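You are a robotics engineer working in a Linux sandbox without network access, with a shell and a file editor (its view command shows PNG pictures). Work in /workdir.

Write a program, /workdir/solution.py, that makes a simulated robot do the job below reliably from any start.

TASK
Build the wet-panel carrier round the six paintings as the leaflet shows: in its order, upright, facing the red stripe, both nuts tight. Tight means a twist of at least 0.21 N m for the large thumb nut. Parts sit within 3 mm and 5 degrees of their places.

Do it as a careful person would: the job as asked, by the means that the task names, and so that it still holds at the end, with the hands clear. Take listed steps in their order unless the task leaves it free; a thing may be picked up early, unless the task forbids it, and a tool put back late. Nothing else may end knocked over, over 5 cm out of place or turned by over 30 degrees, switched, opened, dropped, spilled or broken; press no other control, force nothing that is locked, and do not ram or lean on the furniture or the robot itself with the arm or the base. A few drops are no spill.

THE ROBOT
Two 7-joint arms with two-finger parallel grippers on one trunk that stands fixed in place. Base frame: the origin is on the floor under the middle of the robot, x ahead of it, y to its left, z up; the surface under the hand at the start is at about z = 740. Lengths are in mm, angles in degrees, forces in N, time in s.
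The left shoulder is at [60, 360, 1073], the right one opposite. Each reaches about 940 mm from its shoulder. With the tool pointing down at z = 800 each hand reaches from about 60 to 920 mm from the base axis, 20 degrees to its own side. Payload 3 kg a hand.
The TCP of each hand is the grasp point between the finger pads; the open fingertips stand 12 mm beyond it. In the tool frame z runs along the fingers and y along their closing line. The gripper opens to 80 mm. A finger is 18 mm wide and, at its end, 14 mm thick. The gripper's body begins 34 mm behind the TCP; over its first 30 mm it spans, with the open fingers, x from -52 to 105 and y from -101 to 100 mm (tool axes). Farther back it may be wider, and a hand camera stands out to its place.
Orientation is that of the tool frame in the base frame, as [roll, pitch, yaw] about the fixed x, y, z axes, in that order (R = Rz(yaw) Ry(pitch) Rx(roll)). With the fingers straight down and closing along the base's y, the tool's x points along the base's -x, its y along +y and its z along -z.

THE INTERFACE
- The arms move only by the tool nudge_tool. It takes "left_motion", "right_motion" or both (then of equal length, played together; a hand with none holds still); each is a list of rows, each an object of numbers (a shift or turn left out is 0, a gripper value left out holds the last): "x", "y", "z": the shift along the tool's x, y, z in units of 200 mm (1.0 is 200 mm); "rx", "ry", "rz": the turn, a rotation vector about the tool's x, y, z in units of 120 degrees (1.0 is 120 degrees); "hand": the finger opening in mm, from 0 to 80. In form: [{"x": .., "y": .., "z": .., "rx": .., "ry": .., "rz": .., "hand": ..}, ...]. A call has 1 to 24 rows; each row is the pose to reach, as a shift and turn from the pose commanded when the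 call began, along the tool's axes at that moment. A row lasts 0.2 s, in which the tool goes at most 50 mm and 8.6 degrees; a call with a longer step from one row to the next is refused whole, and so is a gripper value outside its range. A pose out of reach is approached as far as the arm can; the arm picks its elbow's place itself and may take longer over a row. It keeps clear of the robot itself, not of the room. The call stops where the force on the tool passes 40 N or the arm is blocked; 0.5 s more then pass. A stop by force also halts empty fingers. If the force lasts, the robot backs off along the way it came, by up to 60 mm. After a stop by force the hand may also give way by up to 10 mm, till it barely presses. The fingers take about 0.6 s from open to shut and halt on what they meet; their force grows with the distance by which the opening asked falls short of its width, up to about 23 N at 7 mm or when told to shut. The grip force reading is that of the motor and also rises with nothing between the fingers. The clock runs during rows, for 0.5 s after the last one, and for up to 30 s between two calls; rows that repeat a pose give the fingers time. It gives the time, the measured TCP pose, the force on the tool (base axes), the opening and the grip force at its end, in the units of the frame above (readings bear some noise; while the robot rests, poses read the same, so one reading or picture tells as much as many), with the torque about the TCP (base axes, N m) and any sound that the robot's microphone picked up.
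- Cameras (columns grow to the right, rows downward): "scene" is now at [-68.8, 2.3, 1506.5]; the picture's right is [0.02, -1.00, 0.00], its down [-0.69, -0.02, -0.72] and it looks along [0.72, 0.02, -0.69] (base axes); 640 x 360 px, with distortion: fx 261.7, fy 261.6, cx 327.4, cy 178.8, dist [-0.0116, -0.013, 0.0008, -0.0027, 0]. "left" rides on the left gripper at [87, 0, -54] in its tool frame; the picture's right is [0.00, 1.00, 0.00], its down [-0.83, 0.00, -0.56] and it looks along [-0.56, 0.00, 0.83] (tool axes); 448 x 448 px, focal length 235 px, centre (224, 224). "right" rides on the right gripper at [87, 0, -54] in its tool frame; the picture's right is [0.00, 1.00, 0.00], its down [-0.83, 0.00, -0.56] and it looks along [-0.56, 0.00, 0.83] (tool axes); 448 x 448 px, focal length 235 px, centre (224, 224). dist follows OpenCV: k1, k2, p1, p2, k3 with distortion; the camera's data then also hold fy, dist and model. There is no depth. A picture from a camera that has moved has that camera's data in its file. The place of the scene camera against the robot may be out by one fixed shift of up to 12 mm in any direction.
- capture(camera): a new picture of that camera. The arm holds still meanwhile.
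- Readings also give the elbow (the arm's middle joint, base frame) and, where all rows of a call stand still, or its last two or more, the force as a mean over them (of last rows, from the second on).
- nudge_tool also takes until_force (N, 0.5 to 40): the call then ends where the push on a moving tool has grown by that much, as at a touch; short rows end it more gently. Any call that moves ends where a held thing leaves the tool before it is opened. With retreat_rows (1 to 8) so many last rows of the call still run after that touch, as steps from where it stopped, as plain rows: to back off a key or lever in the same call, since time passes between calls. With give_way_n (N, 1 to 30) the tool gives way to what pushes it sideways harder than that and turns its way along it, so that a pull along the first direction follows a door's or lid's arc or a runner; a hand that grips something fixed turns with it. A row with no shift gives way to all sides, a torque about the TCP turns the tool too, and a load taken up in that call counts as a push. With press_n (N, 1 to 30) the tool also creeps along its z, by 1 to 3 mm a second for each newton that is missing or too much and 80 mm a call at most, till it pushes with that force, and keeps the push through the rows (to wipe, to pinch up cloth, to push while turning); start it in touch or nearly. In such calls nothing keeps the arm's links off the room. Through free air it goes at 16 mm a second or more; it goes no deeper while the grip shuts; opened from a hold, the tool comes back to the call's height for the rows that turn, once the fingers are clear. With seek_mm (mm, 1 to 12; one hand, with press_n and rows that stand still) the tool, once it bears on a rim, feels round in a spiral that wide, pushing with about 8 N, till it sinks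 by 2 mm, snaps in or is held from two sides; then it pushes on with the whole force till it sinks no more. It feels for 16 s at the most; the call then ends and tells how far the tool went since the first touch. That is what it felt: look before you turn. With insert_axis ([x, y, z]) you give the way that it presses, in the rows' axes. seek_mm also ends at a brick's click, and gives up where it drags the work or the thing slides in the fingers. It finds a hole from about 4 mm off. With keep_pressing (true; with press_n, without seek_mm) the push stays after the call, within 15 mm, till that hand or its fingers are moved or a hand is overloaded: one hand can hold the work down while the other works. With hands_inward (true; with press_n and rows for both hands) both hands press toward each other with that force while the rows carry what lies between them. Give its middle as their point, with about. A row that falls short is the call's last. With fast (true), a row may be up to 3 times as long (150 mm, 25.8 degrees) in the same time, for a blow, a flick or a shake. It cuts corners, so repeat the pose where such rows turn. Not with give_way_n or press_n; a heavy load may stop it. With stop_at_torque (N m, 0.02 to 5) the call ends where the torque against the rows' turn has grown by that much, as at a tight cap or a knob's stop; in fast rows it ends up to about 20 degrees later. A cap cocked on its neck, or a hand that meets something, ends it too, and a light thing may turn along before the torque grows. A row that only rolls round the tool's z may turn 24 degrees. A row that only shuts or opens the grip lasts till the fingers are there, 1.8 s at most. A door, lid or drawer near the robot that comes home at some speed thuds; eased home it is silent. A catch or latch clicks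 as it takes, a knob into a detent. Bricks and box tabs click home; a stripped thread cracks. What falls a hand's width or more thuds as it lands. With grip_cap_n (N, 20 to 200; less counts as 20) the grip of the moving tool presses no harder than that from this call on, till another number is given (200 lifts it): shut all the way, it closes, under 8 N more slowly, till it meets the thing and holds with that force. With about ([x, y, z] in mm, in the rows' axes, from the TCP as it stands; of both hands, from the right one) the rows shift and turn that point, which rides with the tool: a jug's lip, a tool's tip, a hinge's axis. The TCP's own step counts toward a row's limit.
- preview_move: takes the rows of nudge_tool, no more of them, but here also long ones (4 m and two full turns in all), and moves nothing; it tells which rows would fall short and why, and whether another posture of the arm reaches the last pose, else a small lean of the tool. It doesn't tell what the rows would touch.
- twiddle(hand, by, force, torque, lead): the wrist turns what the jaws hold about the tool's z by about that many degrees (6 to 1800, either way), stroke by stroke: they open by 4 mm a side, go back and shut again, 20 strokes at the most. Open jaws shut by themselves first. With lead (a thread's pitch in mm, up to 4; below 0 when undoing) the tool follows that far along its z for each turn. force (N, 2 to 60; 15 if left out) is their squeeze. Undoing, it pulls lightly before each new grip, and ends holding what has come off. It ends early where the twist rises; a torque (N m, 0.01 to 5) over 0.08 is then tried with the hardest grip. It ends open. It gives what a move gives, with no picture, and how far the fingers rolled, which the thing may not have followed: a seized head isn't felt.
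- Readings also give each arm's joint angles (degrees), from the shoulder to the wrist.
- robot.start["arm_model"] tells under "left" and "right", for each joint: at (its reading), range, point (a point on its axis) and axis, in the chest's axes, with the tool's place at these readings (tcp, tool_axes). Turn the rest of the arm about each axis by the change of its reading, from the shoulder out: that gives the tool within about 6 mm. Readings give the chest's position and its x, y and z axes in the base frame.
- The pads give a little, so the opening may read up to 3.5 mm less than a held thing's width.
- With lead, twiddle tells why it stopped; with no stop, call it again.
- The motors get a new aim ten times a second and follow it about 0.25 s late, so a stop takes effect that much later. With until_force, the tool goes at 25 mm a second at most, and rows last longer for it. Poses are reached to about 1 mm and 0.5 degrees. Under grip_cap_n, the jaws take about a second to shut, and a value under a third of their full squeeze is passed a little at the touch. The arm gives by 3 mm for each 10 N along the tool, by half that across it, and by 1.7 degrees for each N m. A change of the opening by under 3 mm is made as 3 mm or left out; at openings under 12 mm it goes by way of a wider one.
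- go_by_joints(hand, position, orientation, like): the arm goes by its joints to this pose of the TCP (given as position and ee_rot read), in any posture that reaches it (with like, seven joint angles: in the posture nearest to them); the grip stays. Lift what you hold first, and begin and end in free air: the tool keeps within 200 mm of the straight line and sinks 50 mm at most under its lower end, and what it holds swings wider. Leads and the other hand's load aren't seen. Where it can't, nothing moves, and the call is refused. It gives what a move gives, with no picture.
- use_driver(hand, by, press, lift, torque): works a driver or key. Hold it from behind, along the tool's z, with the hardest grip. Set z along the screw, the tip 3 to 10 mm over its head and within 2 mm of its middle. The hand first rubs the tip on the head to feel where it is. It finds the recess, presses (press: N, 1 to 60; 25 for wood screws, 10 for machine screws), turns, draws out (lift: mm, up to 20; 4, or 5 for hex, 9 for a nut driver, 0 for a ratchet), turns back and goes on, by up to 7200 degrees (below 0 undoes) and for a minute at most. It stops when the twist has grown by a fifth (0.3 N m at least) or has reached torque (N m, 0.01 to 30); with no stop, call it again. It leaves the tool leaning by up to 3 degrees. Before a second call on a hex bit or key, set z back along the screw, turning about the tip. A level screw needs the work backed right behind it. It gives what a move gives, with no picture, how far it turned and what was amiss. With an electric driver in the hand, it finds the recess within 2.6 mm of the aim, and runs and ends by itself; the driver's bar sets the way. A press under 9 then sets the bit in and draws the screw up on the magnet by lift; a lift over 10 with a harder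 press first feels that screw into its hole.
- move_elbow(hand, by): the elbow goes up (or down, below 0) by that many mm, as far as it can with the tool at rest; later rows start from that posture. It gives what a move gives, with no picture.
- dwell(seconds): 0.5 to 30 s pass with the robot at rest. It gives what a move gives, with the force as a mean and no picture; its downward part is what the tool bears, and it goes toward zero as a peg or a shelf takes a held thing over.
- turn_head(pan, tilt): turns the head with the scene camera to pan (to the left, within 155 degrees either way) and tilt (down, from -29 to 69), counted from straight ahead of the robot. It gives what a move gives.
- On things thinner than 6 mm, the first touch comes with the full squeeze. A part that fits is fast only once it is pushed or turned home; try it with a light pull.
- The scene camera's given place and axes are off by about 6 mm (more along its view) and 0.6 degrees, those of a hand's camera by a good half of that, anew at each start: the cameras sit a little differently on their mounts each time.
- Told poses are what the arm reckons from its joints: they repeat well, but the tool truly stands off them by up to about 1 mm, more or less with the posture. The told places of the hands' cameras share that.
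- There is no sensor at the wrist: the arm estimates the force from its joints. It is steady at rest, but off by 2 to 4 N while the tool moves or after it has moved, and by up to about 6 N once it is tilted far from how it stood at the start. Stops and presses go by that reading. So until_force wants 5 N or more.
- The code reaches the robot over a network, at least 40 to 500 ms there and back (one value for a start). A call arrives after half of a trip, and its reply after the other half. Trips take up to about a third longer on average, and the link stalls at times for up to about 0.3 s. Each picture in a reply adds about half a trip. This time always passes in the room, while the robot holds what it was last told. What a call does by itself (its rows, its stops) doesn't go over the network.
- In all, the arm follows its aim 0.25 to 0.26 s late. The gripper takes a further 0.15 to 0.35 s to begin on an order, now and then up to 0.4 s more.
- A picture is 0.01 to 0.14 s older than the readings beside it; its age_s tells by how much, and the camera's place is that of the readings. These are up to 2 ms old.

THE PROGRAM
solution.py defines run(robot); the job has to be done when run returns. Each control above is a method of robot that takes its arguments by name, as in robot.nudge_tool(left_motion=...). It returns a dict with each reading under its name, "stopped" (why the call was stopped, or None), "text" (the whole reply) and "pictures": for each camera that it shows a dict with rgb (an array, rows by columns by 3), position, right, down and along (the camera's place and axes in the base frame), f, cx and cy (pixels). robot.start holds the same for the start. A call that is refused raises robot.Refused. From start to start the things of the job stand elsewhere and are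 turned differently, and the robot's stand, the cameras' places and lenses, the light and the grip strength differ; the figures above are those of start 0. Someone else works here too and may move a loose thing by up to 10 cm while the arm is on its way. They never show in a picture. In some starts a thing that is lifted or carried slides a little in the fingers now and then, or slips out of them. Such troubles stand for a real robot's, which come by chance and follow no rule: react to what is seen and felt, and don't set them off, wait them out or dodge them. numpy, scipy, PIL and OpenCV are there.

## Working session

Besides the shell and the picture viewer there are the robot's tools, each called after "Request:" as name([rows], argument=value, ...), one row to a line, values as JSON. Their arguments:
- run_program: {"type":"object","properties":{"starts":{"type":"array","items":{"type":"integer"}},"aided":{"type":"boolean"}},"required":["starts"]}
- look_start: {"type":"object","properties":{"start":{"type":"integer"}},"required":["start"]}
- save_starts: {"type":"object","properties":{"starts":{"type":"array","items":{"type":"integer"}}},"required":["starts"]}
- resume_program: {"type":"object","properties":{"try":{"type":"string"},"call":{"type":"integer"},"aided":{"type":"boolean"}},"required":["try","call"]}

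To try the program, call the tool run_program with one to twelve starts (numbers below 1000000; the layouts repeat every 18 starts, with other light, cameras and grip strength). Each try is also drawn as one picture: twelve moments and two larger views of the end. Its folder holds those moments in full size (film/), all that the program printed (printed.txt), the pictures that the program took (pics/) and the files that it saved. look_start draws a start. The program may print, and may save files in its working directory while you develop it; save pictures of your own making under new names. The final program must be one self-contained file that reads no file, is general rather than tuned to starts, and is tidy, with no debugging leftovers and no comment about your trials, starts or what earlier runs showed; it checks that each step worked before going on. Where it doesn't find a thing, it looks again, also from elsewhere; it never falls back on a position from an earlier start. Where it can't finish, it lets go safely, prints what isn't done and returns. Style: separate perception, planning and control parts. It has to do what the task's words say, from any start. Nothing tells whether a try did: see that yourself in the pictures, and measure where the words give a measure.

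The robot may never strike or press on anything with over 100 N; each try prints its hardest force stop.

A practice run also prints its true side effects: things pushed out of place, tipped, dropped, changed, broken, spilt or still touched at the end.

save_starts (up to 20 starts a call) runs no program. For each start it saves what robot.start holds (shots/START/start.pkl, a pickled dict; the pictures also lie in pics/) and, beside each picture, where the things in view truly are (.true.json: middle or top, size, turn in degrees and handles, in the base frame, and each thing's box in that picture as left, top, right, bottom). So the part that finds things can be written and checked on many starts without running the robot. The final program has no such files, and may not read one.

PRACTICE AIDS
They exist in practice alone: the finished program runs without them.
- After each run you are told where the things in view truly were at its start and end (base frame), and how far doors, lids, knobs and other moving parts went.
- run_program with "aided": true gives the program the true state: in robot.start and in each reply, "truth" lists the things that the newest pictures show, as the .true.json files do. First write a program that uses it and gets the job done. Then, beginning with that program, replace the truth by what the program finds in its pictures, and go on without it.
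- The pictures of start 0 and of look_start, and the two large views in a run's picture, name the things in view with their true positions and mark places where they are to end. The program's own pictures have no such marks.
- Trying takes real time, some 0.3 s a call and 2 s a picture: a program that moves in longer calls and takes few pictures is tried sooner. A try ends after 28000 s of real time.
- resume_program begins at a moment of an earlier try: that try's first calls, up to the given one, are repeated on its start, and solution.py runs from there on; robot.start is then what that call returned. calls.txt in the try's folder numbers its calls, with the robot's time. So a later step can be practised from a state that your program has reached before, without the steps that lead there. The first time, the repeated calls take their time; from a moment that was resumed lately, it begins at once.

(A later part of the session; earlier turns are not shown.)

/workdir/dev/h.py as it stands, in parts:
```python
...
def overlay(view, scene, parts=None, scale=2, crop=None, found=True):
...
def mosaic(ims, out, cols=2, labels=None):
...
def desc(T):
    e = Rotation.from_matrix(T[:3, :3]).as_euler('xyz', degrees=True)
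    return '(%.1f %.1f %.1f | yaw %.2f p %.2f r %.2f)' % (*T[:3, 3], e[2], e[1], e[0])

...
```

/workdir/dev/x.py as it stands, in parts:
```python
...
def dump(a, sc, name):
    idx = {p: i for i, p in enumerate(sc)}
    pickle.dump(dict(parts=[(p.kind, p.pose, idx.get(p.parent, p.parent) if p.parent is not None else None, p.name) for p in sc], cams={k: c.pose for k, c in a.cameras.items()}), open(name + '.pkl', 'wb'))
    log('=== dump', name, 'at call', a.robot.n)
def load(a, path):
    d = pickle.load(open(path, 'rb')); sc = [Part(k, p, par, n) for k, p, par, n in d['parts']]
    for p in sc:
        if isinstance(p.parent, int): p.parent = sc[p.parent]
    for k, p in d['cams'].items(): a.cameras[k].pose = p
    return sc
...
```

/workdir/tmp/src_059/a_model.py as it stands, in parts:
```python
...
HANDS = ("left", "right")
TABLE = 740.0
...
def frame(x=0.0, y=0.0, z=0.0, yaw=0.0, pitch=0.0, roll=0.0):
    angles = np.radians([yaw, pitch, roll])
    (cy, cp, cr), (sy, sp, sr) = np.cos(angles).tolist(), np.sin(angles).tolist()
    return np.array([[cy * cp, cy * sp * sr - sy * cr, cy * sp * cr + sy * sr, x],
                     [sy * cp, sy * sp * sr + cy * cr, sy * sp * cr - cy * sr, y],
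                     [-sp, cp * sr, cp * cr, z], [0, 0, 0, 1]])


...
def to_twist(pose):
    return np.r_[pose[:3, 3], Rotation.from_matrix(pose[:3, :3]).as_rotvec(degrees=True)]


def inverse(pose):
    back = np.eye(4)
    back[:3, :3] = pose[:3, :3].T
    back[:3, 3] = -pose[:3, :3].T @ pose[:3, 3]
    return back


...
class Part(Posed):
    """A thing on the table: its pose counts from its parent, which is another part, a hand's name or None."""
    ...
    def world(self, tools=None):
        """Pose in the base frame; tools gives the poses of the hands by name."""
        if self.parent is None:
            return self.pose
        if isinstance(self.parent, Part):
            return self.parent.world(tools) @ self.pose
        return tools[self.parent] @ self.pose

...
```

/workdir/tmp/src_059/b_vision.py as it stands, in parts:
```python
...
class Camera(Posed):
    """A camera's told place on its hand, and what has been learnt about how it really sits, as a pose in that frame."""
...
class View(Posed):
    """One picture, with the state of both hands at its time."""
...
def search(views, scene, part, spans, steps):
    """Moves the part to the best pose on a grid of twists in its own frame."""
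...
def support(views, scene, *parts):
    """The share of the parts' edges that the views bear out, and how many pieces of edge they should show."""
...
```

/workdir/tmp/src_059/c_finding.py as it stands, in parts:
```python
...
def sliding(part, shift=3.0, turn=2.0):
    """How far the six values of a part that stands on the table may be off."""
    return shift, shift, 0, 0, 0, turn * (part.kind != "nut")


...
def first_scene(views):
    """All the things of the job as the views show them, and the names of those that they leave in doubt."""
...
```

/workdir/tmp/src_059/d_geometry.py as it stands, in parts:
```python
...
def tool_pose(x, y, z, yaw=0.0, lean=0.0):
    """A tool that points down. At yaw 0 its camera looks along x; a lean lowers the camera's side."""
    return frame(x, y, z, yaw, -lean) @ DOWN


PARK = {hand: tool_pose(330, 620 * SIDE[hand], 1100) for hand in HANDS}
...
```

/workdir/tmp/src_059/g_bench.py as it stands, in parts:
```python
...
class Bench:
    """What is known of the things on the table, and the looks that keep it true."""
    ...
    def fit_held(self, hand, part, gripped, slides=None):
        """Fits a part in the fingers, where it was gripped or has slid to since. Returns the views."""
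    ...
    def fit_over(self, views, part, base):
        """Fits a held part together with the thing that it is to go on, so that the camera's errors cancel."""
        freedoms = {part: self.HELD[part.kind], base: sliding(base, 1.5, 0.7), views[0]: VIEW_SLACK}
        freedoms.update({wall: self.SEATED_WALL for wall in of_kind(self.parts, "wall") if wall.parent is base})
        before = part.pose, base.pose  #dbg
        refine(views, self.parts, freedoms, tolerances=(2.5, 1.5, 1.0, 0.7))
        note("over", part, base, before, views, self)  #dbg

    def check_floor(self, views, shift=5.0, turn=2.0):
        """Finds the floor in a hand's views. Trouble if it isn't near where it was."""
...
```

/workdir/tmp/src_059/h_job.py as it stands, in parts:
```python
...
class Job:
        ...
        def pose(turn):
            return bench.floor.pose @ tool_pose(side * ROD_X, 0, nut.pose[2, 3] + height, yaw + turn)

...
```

View /workdir/tmp/m1.png

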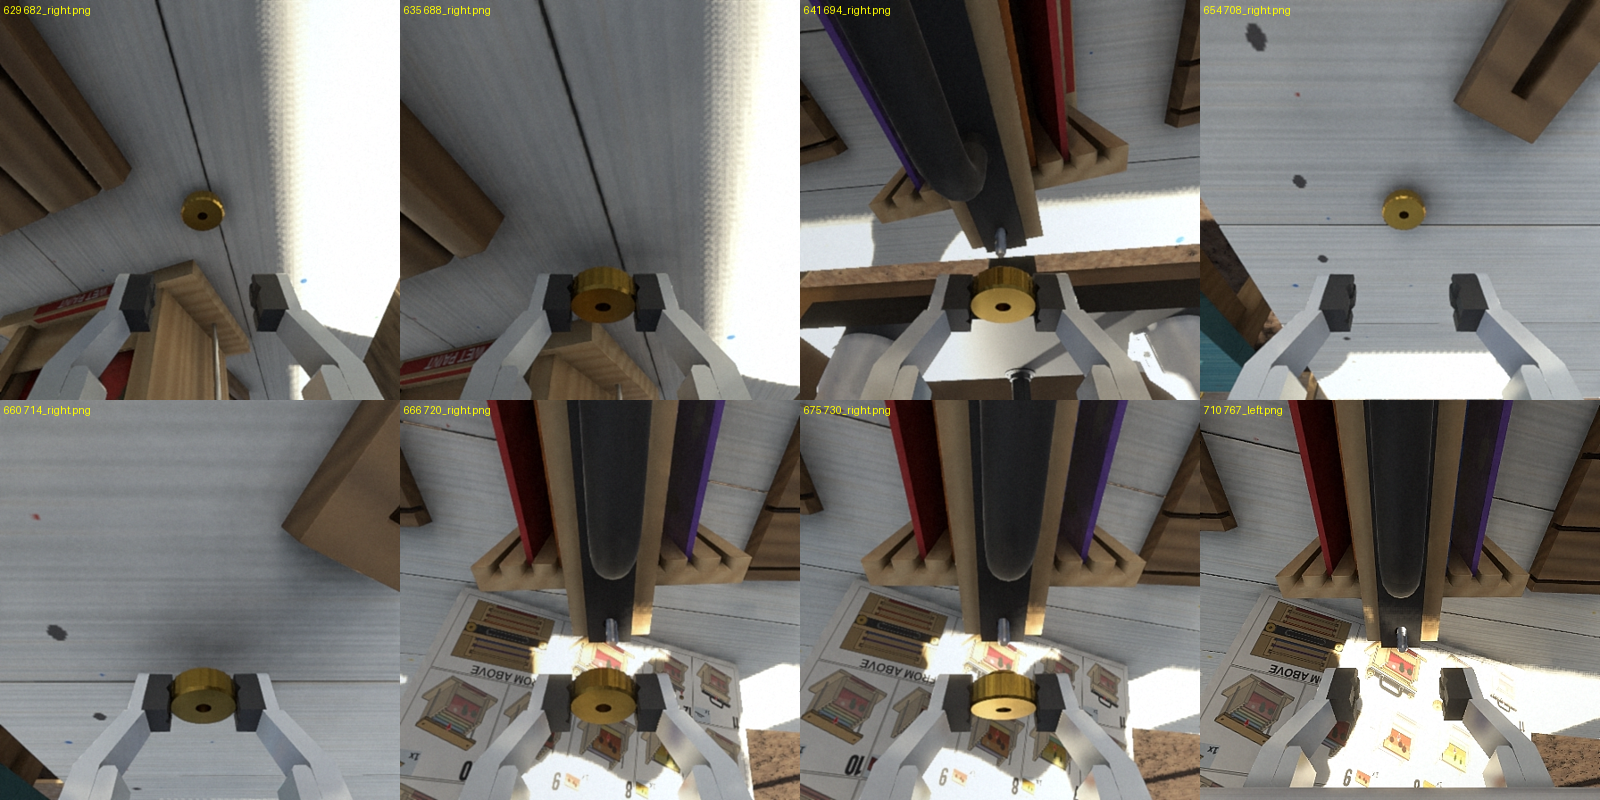

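```bash
cd /workdir; cat dev/cont.py; cat dev/h.py; sed -n 1,140p src/a_model.py | grep -n "NUT\|ROD\|THREAD\|HANDL" ; grep -n "nut" src/a_model.py src/c_finding.py src/e_planning.py src/d_geometry.py | cut -c1-200; cat runs/060_start183/pics/720_right.json
```

```text
# continue the job from a dumped state: STATE is set by the file that follows
def resumed(robot, path, area=None):
    job = Job(robot); job.bench.parts = load(job.arms, path); job.prepared = True
    import os
    f = os.path.dirname(path) + '/area.pkl'
    job.bench.area = pickle.load(open(f, 'rb')) if os.path.exists(f) else np.array(area, float)
    f = os.path.dirname(path) + '/front.pkl'
    job.bench.front = pickle.load(open(f, 'rb')) if os.path.exists(f) else job.bench.area[0][0] - 17
    for rack in of_kind(job.parts, 'rack'): job.homes[rack] = rack.pose
    return job
def run(robot): run_test(robot)
"""offline helpers"""
import pickle, glob, os, sys
import numpy as np
_src = ''.join(open(f).read() for f in sorted(glob.glob('/workdir/src/[a-z]_*.py')))
def note(*a): pass
exec(compile(_src, 'all', 'exec'), globals())
from PIL import Image, ImageDraw
np.set_printoptions(precision=2, suppress=True, linewidth=200)

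def tool_from(rd, h):
    T = frame(*rd[h + '_position'], *rd[h + '_ee_rot'][::-1]); return T

def load_shots(run, cams=None):
    cams = cams or {n: Camera(n) for n in ('left', 'right', 'scene')}
    S = pickle.load(open(f'{run}/shots.pkl', 'rb')); V = []
    for tag, cam, rep in S:
        rd = rep.get('readings')
        tools = {h: tool_from(rd, h) if rd else frame(0, 0, 3000) for h in HANDS}
        gaps = {h: rd[h + '_finger_gap'] if rd else 80 for h in HANDS}
        v = View(cams[cam], rep['pictures'][cam], tools, gaps); v.tag = tag; v.truth = rep.get('truth'); V.append(v)
    return V, cams

def scene_from_truth(T):
    kinds = {'carrier floor': 'floor', 'grooved end wall': 'wall', 'plywood guard': 'guard', 'landscape painting': 'painting', 'clamping bar': 'bar', 'carrying handle': 'handle', 'large thumb nut': 'nut'}
    out = []; seen = set()
    for t in T:
        key = (t['name'], tuple(t['centre']))
        if t['name'] not in kinds or key in seen: continue
        seen.add(key); k = kinds[t['name']]
        z = t['foot_top_z'][0] + (TENON if k == 'wall' else 0)
        p = Part(k, frame(t['centre'][0], t['centre'][1], z, t['yaw'])); out.append(p)
        if k == 'wall': out.append(Part('stand', frame(t['centre'][0], t['centre'][1], TABLE, t['yaw'])))
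        if k == 'guard': out.append(Part('rack', p.pose @ frame(0, -SLOT_Y[0], -SLOT_FLOOR)))
    return out

def overlay(view, scene, parts=None, scale=2, crop=None, found=True):
    im = np.clip(view.rgb, 0, 255).astype(np.uint8).copy()
    edge = cv2.Canny((view.free * 255).astype(np.uint8), 50, 100) > 0
    im[edge] = (255, 0, 255)
    im = cv2.resize(im, None, fx=scale, fy=scale, interpolation=cv2.INTER_CUBIC)
    parts = scene if parts is None else parts
    if parts:
        e = Edges(view, parts, scene, 3)
        if len(e.pixel):
            f, s = e.nearest(np.zeros(len(e.pixel)), 1.0)
            for p, n, ff, ss, w in zip(e.pixel, e.normal, f, s, e.weight):
                t = np.array([n[1], -n[0]]) * 2.0
                ok = ss > 0.4 and abs(ff) < 0.9
                col = (0, 255, 0) if ok else (255, 0, 0) if ss > 0.4 else (0, 0, 255)
                if w <= 0.151: col = (0, 255, 255)
                a, b = ((p - t + .5) * scale - .5) * 16, ((p + t + .5) * scale - .5) * 16
                cv2.line(im, tuple(a.astype(int).tolist()), tuple(b.astype(int).tolist()), col, 1, cv2.LINE_AA, 4)
    if view.camera.name != 'scene': im = im[::-1, ::-1]
    if crop: im = im[crop[1] * scale:crop[3] * scale, crop[0] * scale:crop[2] * scale]
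    return np.ascontiguousarray(im)

def mosaic(ims, out, cols=2, labels=None):
    h = max(i.shape[0] for i in ims); w = max(i.shape[1] for i in ims)
    M = np.zeros((h * ((len(ims) + cols - 1) // cols), w * cols, 3), np.uint8)
    for j, i in enumerate(ims):
        i = np.ascontiguousarray(i)
        if labels: cv2.putText(i, str(labels[j]), (4, 14), cv2.FONT_HERSHEY_SIMPLEX, 0.5, (255, 255, 0), 1, cv2.LINE_AA)
        M[h * (j // cols):h * (j // cols) + i.shape[0], w * (j % cols):w * (j % cols) + i.shape[1]] = i
    Image.fromarray(M).save(out)

def desc(T):
    e = Rotation.from_matrix(T[:3, :3]).as_euler('xyz', degrees=True)
    return '(%.1f %.1f %.1f | yaw %.2f p %.2f r %.2f)' % (*T[:3, 3], e[2], e[1], e[0])

def edge_report(views, scene, part, select, axis, tol=2.5, label=''):
    """least-squares offset (mm) along a local axis of the pieces chosen by select(local points, normals)"""
    A = []; B = []
    for v in views:
        e = Edges(v, [part], scene, 8)
        if not len(e.pixel): continue
        f, s = e.nearest(np.zeros(len(e.pixel)), tol)
        J = e.jacobian(e.misfit()[1], part)[:, :3]
        ax = axis(e.local) if callable(axis) else np.array(axis, float)
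        j = (J * ax).sum(1)
        m = select(e.local) & (s > 0.5) & (e.weight > 0.16) & (abs(j) > 0.5 * np.linalg.norm(J, axis=1))
        A += list(j[m]); B += list(f[m])
    A = np.array(A); B = np.array(B)
    if len(A): print('%-22s n=%3d median %.2f  iqr %.2f' % (label, len(A), np.median(B / A), np.subtract(*np.percentile(B / A, [75, 25]))))
    else: print(label, 'none')

def truth_scene(start):
    from truth import things
    return scene_from_truth(things(start % 18))

def load_state(path, cams):
    d = pickle.load(open(path, 'rb')); sc = [Part(k, p, par, n) for k, p, par, n in d['parts']]
    for p in sc:
        if isinstance(p.parent, int): p.parent = sc[p.parent]
    for k, p in d['cams'].items(): cams[k].pose = p
    return sc

def plan_view(scene, extra=(), k=0.33, title=''):
    """top view; x up, y left"""
    im = np.full((int(800 * k), int(1400 * k), 3), 255, np.uint8)
    px = lambda P: np.c_[(740 - P[:, 1]) * k, (1080 - P[:, 0]) * k]
    col = dict(floor=(200, 120, 0), wall=(150, 80, 0), guard=(200, 160, 60), painting=(0, 0, 255), bar=(0, 160, 0), handle=(0, 0, 0), nut=(255, 0, 0), stand=(160, 160, 160), rack=(160, 160, 160), leaflet=(200, 0, 200))
    def draw(pose, boxes, c):
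        for b in boxes: cv2.polylines(im, [cv2.convexHull((px(apply(pose, box_corners(b))) * 8).astype(np.int32))], True, c, 1, cv2.LINE_AA, 3)
    for h in HANDS: cv2.circle(im, tuple(px(shoulder(h)[None])[0].astype(int).tolist()), int(800 * k), (200, 220, 255), 1)
    for p in scene:
        draw(p.world(), p.shape.hull, col[p.kind])
        if p.kind == 'floor': draw(p.world(), [np.array([(-60, -80, 0), (60, -76, 1.)])], (255, 0, 0))
    for pose, boxes, c in extra: draw(pose, boxes, c)
    cv2.putText(im, title, (4, 14), cv2.FONT_HERSHEY_SIMPLEX, 0.45, (0, 0, 0), 1, cv2.LINE_AA)
    im[-1] = im[:, -1] = 128
    return im

def survey_run(i): return f'/workdir/runs/{33 if i < 9 else 34:03d}_start{i}'

def calibrated(i):
    V,cams=load_shots(survey_run(i))
    for n,p in pickle.load(open(f'/workdir/tmp/cal{i}.pkl','rb')).items(): cams[n].pose=p
    return V,cams,truth_scene(i)

def scene(i):
    """true layout with parents and names"""
    sc=truth_scene(i)
    for p,n in zip([p for p in sc if p.kind=='painting'],('purple','blue','green','yellow','orange','red')): p.name=n+' painting'
    for p in sc:
        for kinds,base in ((('wall',),'stand'),(('guard','painting'),'rack')):
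            if p.kind in kinds: p.attach(min([b for b in sc if b.kind==base],key=lambda b:np.linalg.norm(b.pose[:3,3]-p.pose[:3,3])))
    sc.append(Part('leaflet',frame(990,117,TABLE,-86) if i==11 else pickle.load(open(f'/workdir/tmp/leaf{i}.pkl','rb'))))
    return sc

def _attach(self, parent, tools=None):
    pose = self.world(tools); self.parent, self.pose = parent, np.eye(4); self.pose = inverse(self.world(tools)) @ pose
Part.attach = _attach
src/a_model.py:221:def nut_shape():
src/a_model.py:240:PANELS, LONG, SMALL = ("guard", "painting"), ("bar", "handle"), ("nut", "handle", "bar")
src/a_model.py:249:    "nut": nut_shape(),
src/c_finding.py:124:TURNS = {"nut": [0], "rack": range(0, 360, 4), "leaflet": range(-130, -49, 2)}
src/c_finding.py:129:    return shift, shift, 0, 0, 0, turn * (part.kind != "nut")
src/c_finding.py:261:THINGS = ("rack", "rack", "handle", "bar", "stand", "stand", "nut", "nut")
src/c_finding.py:298:        if kind != "nut":
src/c_finding.py:374:             "bar": [frame(), frame(roll=180)], "handle": [frame(), frame(roll=100)], "nut": [frame()]}
src/c_finding.py:396:    places = [(floor_of(parts), raised(seats[0], (THREAD_START - NUT_SEAT) * (name == "nut")))
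src/e_planning.py:21:    "nut": Handling(44, 27, 38, 12, 25, 7),
src/e_planning.py:32:            ("nut", [[frame(side * ROD_X, 0, NUT_SEAT, turn) for turn in range(0, 360, 45)] for side in (-1, 1)])]
src/e_planning.py:48:    "nut": grip_list(range(0, 360, 15), (0, 0, 14, 0), (2, -1, 16, 14), (2, 1, 16, -14), (4, 2, 17, -28)),
src/e_planning.py:51:# Half the angle of one turn of a nut, and how far behind a drawn rod the floor's point of turning lies.
src/e_planning.py:144:    """The cost, the hand and the yaw on the floor about which it can turn a nut to and fro."""
src/e_planning.py:304:    spots = [frame(x, y, TABLE, yaw) for x, y in grid for yaw in ([0] if part.kind == "nut" else (90, 60, 120, 0))]
{"position": [646.2, 12.1, 975.1], "right": [-0.1564, 0.9877, -0.0006], "down": [0.8157, 0.1294, 0.5639], "along": [0.5571, 0.0877, -0.8258], "f": 234.8, "cx": 224.0, "cy": 224.0, "age_s": 0.029}
```

```bash
cd /workdir; cat src/b_vision.py
```

```text
# =====================================================================================
# Perception: fitting poses to edges
# =====================================================================================

class Camera(Posed):
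    """A camera's told place on its hand, and what has been learnt about how it really sits, as a pose in that frame."""

    def __init__(self, name, mount=CAMERA_MOUNT):
        self.name, self.mount, self.pose = name, mount, np.eye(4)


class View(Posed):
    """One picture, with the state of both hands at its time."""

    def __init__(self, camera, picture, tools, gaps):
        self.camera, self.tools, self.gaps = camera, dict(tools), dict(gaps)
        self.focal = np.array([picture["f"], picture.get("fy", picture["f"])], float)
        self.centre = np.array([picture["cx"], picture["cy"]], float) - 0.5
        rgb = np.asarray(picture["rgb"])
        if "dist" in picture:
            matrix = np.array([[self.focal[0], 0, self.centre[0]], [0, self.focal[1], self.centre[1]], [0, 0, 1]])
            rgb = cv2.undistort(rgb, matrix, np.asarray(picture["dist"], float))
        self.rgb = rgb.astype(np.float32)
        self.size = np.array(rgb.shape[1::-1])
        self.told = camera_pose(picture)
        self.pose = np.eye(4)
        self.free = np.ones(rgb.shape[:2], bool)
        if camera.name in HANDS:
            self.tools[camera.name] = self.told @ inverse(camera.mount)
            self._mask_fingers()

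    @property
    def eye(self):
        """The camera's pose: as told, with the mount's correction and this picture's own."""
        return self.told @ self.camera.pose @ self.pose

    def project(self, points, eye=None):
        local = apply(inverse(self.eye if eye is None else eye), points)
        depth = np.maximum(local[..., 2], 1.0)
        return local[..., :2] / depth[..., None] * self.focal + self.centre, depth

    def shows(self, pixels, margin=3):
        inside = ((pixels >= margin) & (pixels < self.size - 1 - margin)).all(-1)
        index = np.where(inside[..., None], np.round(pixels), 0).astype(int)
        return inside & self.free[index[..., 1], index[..., 0]]

    def sample(self, pixels, image=None):
        flat = np.asarray(pixels, np.float32).reshape(len(pixels), -1, 2)
        values = cv2.remap(self.rgb if image is None else image, flat[..., 0], flat[..., 1], cv2.INTER_LINEAR,
                           borderMode=cv2.BORDER_REPLICATE)
        return values.reshape(pixels.shape[:-1] + values.shape[2:])

    def _mask_fingers(self):
        mask = np.zeros(self.free.shape, np.uint8)
        for box in finger_boxes(self.gaps[self.camera.name]):
            pixels, _ = self.project(box_corners(box), self.camera.mount @ self.camera.pose)
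            cv2.fillConvexPoly(mask, cv2.convexHull(np.round(pixels).astype(np.int32)), 1)
        mask[-40:] = 1
        self.free = cv2.dilate(mask, np.ones((7, 7), np.uint8)) == 0


def camera_pose(picture):
    pose = np.eye(4)
    pose[:3, :3] = Rotation.from_matrix(np.column_stack([picture[k] for k in ("right", "down", "along")])).as_matrix()
    pose[:3, 3] = picture["position"]
    return pose


def told_mount(tool, picture):
    """Where a picture puts its camera on the tool. About a millimetre off the usual place is the readings' own error."""
    offset = (inverse(tool @ CAMERA_MOUNT) @ camera_pose(picture))[:3, 3]
    return CAMERA_MOUNT @ frame(*offset * (np.abs(offset) > 1.2))


def box_corners(box):
    return np.array(list(itertools.product(*box.T)))


def hidden(points, view, parts):
    """Which of the points lie behind a part or behind the other hand."""
    solids = [(part.world(view.tools), part.shape.boxes) for part in parts]
    solids += [(view.tools[hand], np.concatenate([finger_boxes(view.gaps[hand]), PALM_BOXES]))
               for hand in HANDS if hand != view.camera.name]
    blocked = np.zeros(len(points), bool)
    for pose, boxes in solids:
        back = inverse(pose)
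        start = apply(back, points)
        ray = apply(back, view.eye[:3, 3]) - start
        ray[np.abs(ray) < 1e-6] = 1e-6
        hull = np.array([[boxes[:, 0].min(0), boxes[:, 1].max(0)]])
        near = np.flatnonzero(crosses(start, ray, hull) & ~blocked)
        blocked[near] = crosses(start[near], ray[near], boxes + [[0.15], [-0.15]])
    return blocked


def crosses(start, ray, boxes):
    ends = (boxes[None] - start[:, None, None]) / ray[:, None, None]
    enter, leave = ends.min(2).max(2), ends.max(2).min(2)
    return ((enter < leave) & (leave > 0) & (enter < 1)).any(1)


class Edges:
    """The pieces of edge that a view should show, and the contrast found across each of them."""

    STEP = 0.5

    def __init__(self, view, parts, scene, reach):
        self.view, self.parts = view, parts
        eye = view.eye[:3, 3]
        columns = []
        for index, part in enumerate(parts):
            pose, pieces = part.world(view.tools), part.shape.pieces
            middle, along = apply(pose, pieces[:, :3]), pieces[:, 3:6] @ pose[:3, :3].T
            middle += pieces[:, 10:] * unit(np.cross(along, eye - middle) + 1e-9)
            columns.append(np.c_[middle, along * pieces[:, 6:7], pieces[:, 7:10] @ pose[:3, :3].T,
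                                 apply(inverse(pose), middle), np.full(len(pieces), index)])
        table = np.vstack(columns)
        pixel, depth = view.project(table[:, :3])
        span = view.project(table[:, :3] + table[:, 3:6] / 2)[0] - view.project(table[:, :3] - table[:, 3:6] / 2)[0]
        length = np.linalg.norm(span, axis=1)
        keep = np.flatnonzero((depth > 25) & (length > 1.5) & view.shows(pixel - span * 0.4) & view.shows(pixel + span * 0.4))
        for shift in (-0.3, 0.3):
            keep = keep[~hidden(table[keep, :3] + shift * table[keep, 3:6], view, scene)]
        table, self.pixel, span, length = table[keep], pixel[keep], span[keep], length[keep]
        self.local, self.owner = table[:, 9:12], table[:, 12].astype(int)
        self.normal = span[:, ::-1] * [1, -1] / length[:, None]
        self.offsets = np.arange(-reach, reach + 0.1, self.STEP)
        self.weight = np.minimum(length / 8, 1.0)
        self.contrast = np.zeros((len(keep), len(self.offsets)))
        if len(keep):
            self.weight *= np.where(self._crowded(), 0.15, 1.0)
            darker = ((view.project(table[:, :3] + table[:, 6:9])[0] - self.pixel) * self.normal).sum(1)
            self.contrast = self._contrast(span, np.sign(np.round(darker, 2)))

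    def _crowded(self):
        """Pieces that run so close beside another that the two blur into one."""
        first, second = cKDTree(self.pixel).query_pairs(9.0, output_type="ndarray").T
        across = np.abs(((self.pixel[first] - self.pixel[second]) * self.normal[first]).sum(1))
        close = (np.abs((self.normal[first] * self.normal[second]).sum(1)) > 0.95) & (across < 2.6) & (across > 0.15)
        crowded = np.zeros(len(self.pixel), bool)
        crowded[first[close]] = crowded[second[close]] = True
        return crowded

    def _contrast(self, span, darker):
        offsets = np.arange(self.offsets[0] - 2.5, self.offsets[-1] + 2.6, self.STEP)
        grid = (self.pixel[:, None, None] + offsets[None, :, None, None] * self.normal[:, None, None]
                + np.linspace(-0.38, 0.38, 7)[None, None, :, None] * span[:, None, None])
        profile = self.view.sample(grid).mean(2)
        slope = gaussian_filter1d(profile, 0.6 / self.STEP, axis=1, order=1)[:, 5:-5] / self.STEP
        light, warm, green = np.moveaxis(slope @ OPPONENT, -1, 0)
        contrast = np.sqrt(light ** 2 + warm ** 2 + green ** 2)
        contrast *= np.where(light * darker[:, None] > 0, 0.2, 1.0)
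        return contrast * np.sqrt(150 / (profile.mean((1, 2))[:, None] + 25))

    def misfit(self):
        """Where the pieces are now expected, as offsets from where they were looked for, and in the room."""
        points = np.zeros_like(self.local)
        for index, part in enumerate(self.parts):
            mine = self.owner == index
            points[mine] = apply(part.world(self.view.tools), self.local[mine])
        return ((self.view.project(points)[0] - self.pixel) * self.normal).sum(1), points

    def jacobian(self, points, item):
        """Change of those offsets with a twist of a part, a camera's mount or a view."""
        view, eye = self.view, self.view.eye
        local = apply(inverse(eye), points)
        scaled = self.normal * view.focal / local[:, 2:]
        gradient = np.c_[scaled, -(scaled * local[:, :2]).sum(1) / local[:, 2]] @ eye[:3, :3].T
        if isinstance(item, Part):
            pose = view.tools[item.parent] @ pads(item.pose) if item.held else item.world(view.tools)
            gradient *= np.array([part.rides_on(item) for part in self.parts])[self.owner][:, None]
        else:
            pose = eye
            gradient *= -float(item is view or item is view.camera)
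        return np.c_[gradient @ pose[:3, :3], np.radians(np.cross(points - pose[:3, 3], gradient)) @ pose[:3, :3]]

    def nearest(self, expected, tolerance):
        """Offset and sureness of the edge in the picture that best answers each piece."""
        contrast = self.contrast
        peak = (contrast[:, 1:-1] >= contrast[:, :-2]) & (contrast[:, 1:-1] > contrast[:, 2:])
        closeness = np.exp(-0.5 * ((self.offsets[1:-1] - expected[:, None]) / tolerance) ** 2)
        best = np.argmax(peak * np.sqrt(contrast[:, 1:-1]) * sureness(contrast[:, 1:-1]) * closeness, axis=1) + 1
        rows = np.arange(len(best))
        before, at, after = (contrast[rows, best + k] for k in (-1, 0, 1))
        fine = np.clip(0.5 * (after - before) / np.maximum(2 * at - before - after, 1e-6), -0.5, 0.5)
        return self.offsets[best] + fine * self.STEP, sureness(at) * peak[rows, best - 1]


OPPONENT = np.array([[0.33, 0.8, 0.6], [0.34, 0.0, -1.2], [0.33, -0.8, 0.6]], np.float32)


def sureness(contrast):
    return contrast ** 2 / (contrast ** 2 + 25.0)


def moving_parts(scene, items):
    return [part for part in scene if any(part.rides_on(item) for item in items)]


def search(views, scene, part, spans, steps):
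    """Moves the part to the best pose on a grid of twists in its own frame."""
    axes = [np.arange(-round(span / step), round(span / step) + 1) * step if span else [0.0]
            for span, step in zip(spans, steps)]
    twists = np.array(list(itertools.product(*axes)), np.float32)
    total = np.zeros(len(twists))
    for view in views:
        probe = Edges(view, moving_parts(scene, [part]), scene, 1)
        if not len(probe.pixel):
            continue
        rates = np.abs(probe.jacobian(probe.misfit()[1], part))
        edges = Edges(view, probe.parts, scene, int(np.clip(np.percentile(rates @ spans, 90) + 2, 4, 45)))
        rates = edges.jacobian(edges.misfit()[1], part).astype(np.float32) / edges.STEP
        blur = max(np.median(np.abs(rates) @ (np.array(steps) * (np.array(spans) > 0))) * 0.25, 0.7)
        answer = gaussian_filter1d(sureness(edges.contrast / 1.5), blur, axis=1)
        answer = (answer - answer.mean(1, keepdims=True)) * edges.weight[:, None]
        answer[:, [0, -1]] = 0
        last = answer.shape[1] - 1
        for piece, rate in zip(answer, rates):
            total += piece[np.clip(twists @ rate + (last / 2 + 0.5), 0, last).astype(int)]
    part.shift(twists[np.argmax(total - 1e-6 * np.abs(twists).sum(1))].astype(float))


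def refine(views, scene, freedoms, steady=(), tolerances=(2.0, 1.0, 0.7)):
    """Fits poses to the edges. freedoms gives, for each part, camera or view, how far its six values may be off.

    Parts in steady are taken as known and help to place the cameras.
    Returns the standard error left in each of those values.
    """
    items = list(freedoms)
    parts = moving_parts(scene, [item for item in items if isinstance(item, Part)] + list(steady))
    starts = [item.pose for item in items]
    spread = np.concatenate([freedoms[item] for item in items]).astype(float)
    loose = spread > 0
    prior = 1 / spread[loose] ** 2
    for tolerance in tolerances:
        all_edges = [Edges(view, parts, scene, int(2.5 * tolerance + 2)) for view in views]
        for _ in range(3):
            matrix = np.diag(prior)
            vector = -prior * np.concatenate([item.shift_since(start) for start, item in zip(starts, items)])[loose]
            for edges in all_edges:
                if not len(edges.pixel):
                    continue
                expected, points = edges.misfit()
                found, sure = edges.nearest(expected, tolerance * 1.5)
                error = found - expected
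                weight = edges.weight * sure / (1 + (error / (0.7 * tolerance)) ** 2) ** 2 / 0.5 ** 2
                rates = np.hstack([edges.jacobian(points, item) for item in items])[:, loose]
                matrix += rates.T @ (rates * weight[:, None])
                vector += rates.T @ (weight * error)
            step = np.zeros(len(spread))
            step[loose] = np.linalg.solve(matrix, vector)
            for item, twist in zip(items, step.reshape(-1, 6)):
                item.shift(twist)
    errors = np.zeros(len(spread))
    errors[loose] = np.sqrt(np.diag(np.linalg.inv(matrix)))
    return dict(zip(items, errors.reshape(-1, 6)))


def support(views, scene, *parts):
    """The share of the parts' edges that the views bear out, and how many pieces of edge they should show."""
    agreed = expected = 0.0
    for view in views:
        edges = Edges(view, parts, scene, 3)
        if len(edges.pixel):
            found, sure = edges.nearest(np.zeros(len(edges.pixel)), 1.0)
            agreed += (edges.weight * np.minimum(1.4 * sure, 1) * np.exp(-0.5 * (found / 0.8) ** 2)).sum()
            expected += edges.weight.sum()
    return agreed / max(expected, 1.0), expected


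def evidence(views, scene, *parts):
    """How many more of the parts' pieces of edge the views bear out than belie."""
    share, amount = support(views, scene, *parts)
    return (2 * share - 1) * amount


def search_along(views, scene, part):
    """Fits a long part that may also have been moved along its length."""
    start, answers = part.pose, []
    for shift in range(-108, 109, 12):
        part.pose = start @ frame(x=shift)
        search(views, scene, part, (7, 5, 0, 0, 0, 3), (0.7, 1, 1, 1, 1, 0.6))
        refine(views, scene, {part: (2, 2, 0, 0, 0, 2)}, tolerances=(1.5, 1.0))
        answers.append((evidence(views, scene, part) - 4 * (shift != 0), part.pose))
    part.pose = max(answers, key=lambda answer: answer[0])[1]
```

```bash
cd /workdir; cat >> dev/h.py <<'E'

def clean_views(run, calls, gaps=None, cams=None):
    """views of a clean run, by call number; the other hand counts as parked"""
    import json
    run = '/workdir/runs/' + run
    cams = cams or {n: Camera(n) for n in HANDS}
    caps = [int(l.split()[0]) for l in open(run + '/calls.txt') if 'capture' in l]
    F = sorted([f for f in glob.glob(run + '/pics/*.png') if not f.split('/')[-1].startswith('000')], key=lambda f: int(f.split('/')[-1].split('_')[0]))
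    M = dict(zip(caps, F)); V = []
    for k, c in enumerate(caps[:calls] if isinstance(calls, int) else calls):
        pic = json.load(open(M[c][:-3] + 'json')); pic['rgb'] = np.array(Image.open(M[c]).convert('RGB'))
        g = gaps[k] if gaps else 80
        V.append(View(cams[M[c].split('_')[-1][:-4]], pic, dict(PARK), {h: g for h in HANDS}))
    return V, cams

def assembled(pose, nuts=1):
    fl = Part('floor', pose); sc = [fl]
    for name, places in STEPS:
        kind = name.split()[-1]
        for seats in places[:nuts if kind == 'nut' else 9]: sc.append(Part(kind, seats[0], fl, name))
    return sc
E
sed -n 1,60p src/e_planning.py; sed -n 28,50p src/a_model.py; sed -n 218,236p src/a_model.py
```

```text
# =====================================================================================
# Planning: grips, places and the site to build on
# =====================================================================================

Grip = namedtuple("Grip", "cost end pose")
Choice = namedtuple("Choice", "cost hand part grip seat")
Chore = namedtuple("Chore", "part goal")
Stroke = namedtuple("Stroke", "hand grip side shift poses")

# For each kind: the opening to come with, the width between the pads, the opening to let go with, the
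# lift that frees it, and the heights above its seat at which it goes in and at which it may be let go.
Handling = namedtuple("Handling", "opening width release lift entry drop")
HANDLING = {
    "wall": Handling(44, 16, 30, 18, 14, 0),
    "guard": Handling(16, 4, 12, 22, 120, 35),
    "painting": Handling(24, 4, 12, 22, 120, 35),
    "bar": Handling(70, 48, 62, 12, 54, 0),
    "handle": Handling(34, 12.4, 26, 12, 42, 0),
    "nut": Handling(44, 27, 38, 12, 25, 7),
    "floor": Handling(36, 6, 30, 0, 0, 0),
}

# The leaflet's steps: the name of the part, and its places on the floor, each with the poses that fill it.
LEAFLET = [("wall", [[frame(side * WALL_X, 0, FLOOR_TOP, 90 + 90 * side)] for side in (-1, 1)]),
           ("guard", [[frame(0, y, FLOOR_TOP, turn) for turn in (0, 180)] for y in GROOVE_Y[[0, -1]]])]
LEAFLET += [(colour + " painting", [[frame(0, y, FLOOR_TOP)]])
            for colour, y in zip(("purple", "blue", "green", "yellow", "orange", "red"), GROOVE_Y[1:])]
LEAFLET += [("bar", [[frame(0, 0, BAR_SEAT, turn) for turn in (0, 180)]]),
            ("handle", [[frame(0, 0, HANDLE_SEAT, turn) for turn in (0, 180)]]),
            ("nut", [[frame(side * ROD_X, 0, NUT_SEAT, turn) for turn in range(0, 360, 45)] for side in (-1, 1)])]


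def grip_list(ends, *ways):
    """Grips from each end of a part. A way is a cost, a shift along the part, a height and a lean."""
    return sorted((Grip(cost, end, frame(yaw=end) @ tool_pose(shift, 0, height, 0, lean))
                   for end in ends for cost, shift, height, lean in ways), key=lambda grip: grip.cost)


GRIPS = {
    "wall": grip_list((90, -90), (0, -36, 88, 0), (1, -50, 88, 0), (2, 36, 88, 0), (3, -27, 107, 0), (4, -45, 100, 15)),
    "guard": grip_list((0, 180), (0, 0, 22, -20), (1.5, 76, 33, -55), (2, 78, 35, -48), (3, 79, 38, -38)),
    "painting": grip_list((0, 180), (0, 0, 80, 0), (1, -20, 80, 0)),
    "bar": grip_list((0, 180), (0, -30, 13.5, 0), (0.5, -52, 13.5, 0), (0.5, -5, 13.5, 0), (1.5, 25, 13.5, 0),
                     (2, 52, 13.5, 0), (2, -48, 15.5, 15), (3, 45, 16.5, -30)),
    "handle": grip_list((0, 180), (0, -15, 46, 0), (0.5, 0, 46, 0), (1, -22, 46, 0), (1.5, 22, 46, 0), (2, -22, 46, 15)),
    "nut": grip_list(range(0, 360, 15), (0, 0, 14, 0), (2, -1, 16, 14), (2, 1, 16, -14), (4, 2, 17, -28)),
    "floor": grip_list(range(0, 360, 30), (0, 0, 143, 0), (1, 0, 143, -18), (2, 0, 143, -35), (2, 0, 150, 0)),
}
# Half the angle of one turn of a nut, and how far behind a drawn rod the floor's point of turning lies.
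SWING = 44.0
TRAIL = 245.0


def middle_grip(grip):
    """The grip on a guard's middle that faces the same way as another grip."""
    return next(middle for middle in GRIPS["guard"] if middle.end == grip.end)


X, Y, Z = np.eye(3)
HANDS = ("left", "right")
TABLE = 740.0


def unit(v):
    return v / np.linalg.norm(v, axis=-1, keepdims=True)


def wrap(angle, period=360.0):
    return (angle + period / 2) % period - period / 2


def frame(x=0.0, y=0.0, z=0.0, yaw=0.0, pitch=0.0, roll=0.0):
    angles = np.radians([yaw, pitch, roll])
    (cy, cp, cr), (sy, sp, sr) = np.cos(angles).tolist(), np.sin(angles).tolist()
    return np.array([[cy * cp, cy * sp * sr - sy * cr, cy * sp * cr + sy * sr, x],
                     [sy * cp, sy * sp * sr + cy * cr, sy * sp * cr - cy * sr, y],
                     [-sp, cp * sr, cp * cr, z], [0, 0, 0, 1]])


def from_twist(twist):
    """Pose from a shift and a rotation vector (degrees)."""
    return shape.within(shape.boxes[0], ((-57, -7, 0), (57, 7, HANDLE_HEIGHT)))


def nut_shape():
    shape = Shape().solid((-12.8, -5.3, 0), (12.8, 5.3, NUT_HEIGHT)).solid((-5.3, -12.8, 0), (5.3, 12.8, NUT_HEIGHT))
    shape.solid((-9.8, -9.8, 0), (9.8, 9.8, NUT_HEIGHT))
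    shape.circle(0, 0, NUT_HEIGHT, 3.0, 8, dark_inside=True).circle(0, 0, NUT_HEIGHT, 13.8, 16).circle(0, 0, 4, 13.8, 16)
    return shape.round_bar((0, 0, 5), (0, 0, NUT_HEIGHT - 1), 14.0).within(((-14, -14, 0), (14, 14, NUT_HEIGHT)))


def leaflet_shape():
    sheet, shape = frame(0, -97, 0, roll=-30), Shape()
    for x0, x1, low, high in ((-210, 210, 8, 305), (93, 190, 18, 85)):
        shape.outline(apply(sheet, [(x0, 0, low), (x1, 0, low), (x1, 0, high), (x0, 0, high)]))
    for height in (100, 188):
        shape.edge(*apply(sheet, [(-200, 0, height), (200, 0, height)]))
    steps = apply(sheet, np.linspace(0, 310, 9)[:, None] * Z)
    for lower, upper in zip(steps, steps[1:]):
        shape.solid((-208, upper[1] + 2, lower[2]), (208, 97, upper[2] - 6))
```

```bash
cd /workdir; sed -i 's/for name, places in STEPS/for name, places in LEAFLET/' dev/h.py; grep -n "NUT_SEAT\b.*=\|THREAD_START.*=\|ROD_TOP.*=\|NUT_HEIGHT.*=" src/a_model.py; cat > dev/t100.py <<'E'
from h import *
run='060_start183'
if not os.path.exists('../tmp/cal183.pkl'):
    V,cams=clean_views(run,12); parts,missing=first_scene(V); print(missing); pickle.dump({n:c.pose for n,c in cams.items()},open('../tmp/cal183.pkl','wb'))
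cams={n:Camera(n) for n in HANDS}
for n,p in pickle.load(open('../tmp/cal183.pkl','rb')).items(): cams[n].pose=p; print(n,to_twist(p))
class A: pass
V,_=clean_views(run,[641,666,675,689,710],[27,27,27,40,40],cams); ims=[]
for c,v in zip((641,666,675,689,710),V):
    sc=assembled(frame(623,9,TABLE,12),0); fl=sc[0]
    a=A(); a.picture=lambda h:v; a.tools=v.tools; b=Bench(a); b.parts=sc
    search([v],sc,fl,sliding(fl,10,6),(.8,.8,1,1,1,.4)); b.check_floor([v])
    msg=''
    if c<680:
        g=inverse(tool_pose(0,0,14,0,0)); nut=Part('nut',g,'right'); sc.append(nut)
        b.fit_held('right',nut,g); msg=str(to_twist(nut.pose@inverse(g)))
        b.fit_over([v],nut,fl); msg+=' '+str(to_twist(nut.pose@inverse(g)))+' nut on floor '+desc(inverse(fl.pose)@nut.world(v.tools))+' %.2f'%support([v],sc,nut)[0]
    print(c,'floor',desc(fl.pose),'tool',desc(v.tools[v.camera.name]),msg)
    ims.append(overlay(v,sc,crop=(124,140,324,400),scale=3))
mosaic(ims[:3],'../tmp/m1.png',3)
E
cd dev; python t100.py
```

```text
157:ROD_X, ROD_TOP = 101.0, 153.0
163:BAR_HEIGHT, BAR_PAD, PLATE_HEIGHT, HANDLE_HEIGHT, NUT_HEIGHT = 12.0, 4.0, 5.0, 55.0, 14.0
165:BAR_SEAT, HANDLE_SEAT, NUT_SEAT, THREAD_START = 119.0, 131.0, 136.0, 143.0
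224:    shape.circle(0, 0, NUT_HEIGHT, 3.0, 8, dark_inside=True).circle(0, 0, NUT_HEIGHT, 13.8, 16).circle(0, 0, 4, 13.8, 16)
[]
left [ 0.8  -2.04 -0.58  0.33 -0.29  0.37]
right [-2.33 -3.21  6.59 -0.07  0.37 -0.04]
641 floor (632.1 9.9 740.0 | yaw 9.07 p 0.00 r 0.00) tool (532.6 -6.2 921.5 | yaw -5.59 p -0.01 r 179.69) [0. 0. 0. 0. 0. 0.] [-0.01 -0.02  0.3  -0.01  0.63 -0.  ] nut on floor (-100.6 -0.3 167.2 | yaw 165.34 p 0.64 r 0.32) 0.91
666 floor (625.4 9.5 740.0 | yaw 11.30 p 0.00 r 0.00) tool (731.9 25.6 921.7 | yaw -171.00 p 0.16 r -179.97) [0. 0. 0. 0. 0. 0.] [-0.07 -0.    0.24  0.    1.11  0.  ] nut on floor (107.4 -5.0 167.5 | yaw -2.31 p 0.95 r -0.03) 0.85
675 floor (625.7 9.8 740.0 | yaw 11.33 p 0.00 r 0.00) tool (731.3 30.7 921.0 | yaw -168.42 p 1.20 r -179.86) [-1.5   0.   -0.02  0.   11.2   0.  ] [-1.48 -0.01  0.09  0.01 11.33 -0.  ] nut on floor (106.7 -0.3 167.2 | yaw 0.22 p 10.13 r -0.15) 0.82
689 floor (624.6 9.6 740.0 | yaw 11.34 p 0.00 r 0.00) tool (533.2 -9.4 921.5 | yaw -168.37 p 0.04 r 179.91) 
710 floor (624.8 9.3 740.0 | yaw 11.67 p 0.00 r 0.00) tool (723.7 28.4 922.0 | yaw -168.37 p 0.13 r -179.86) 
```

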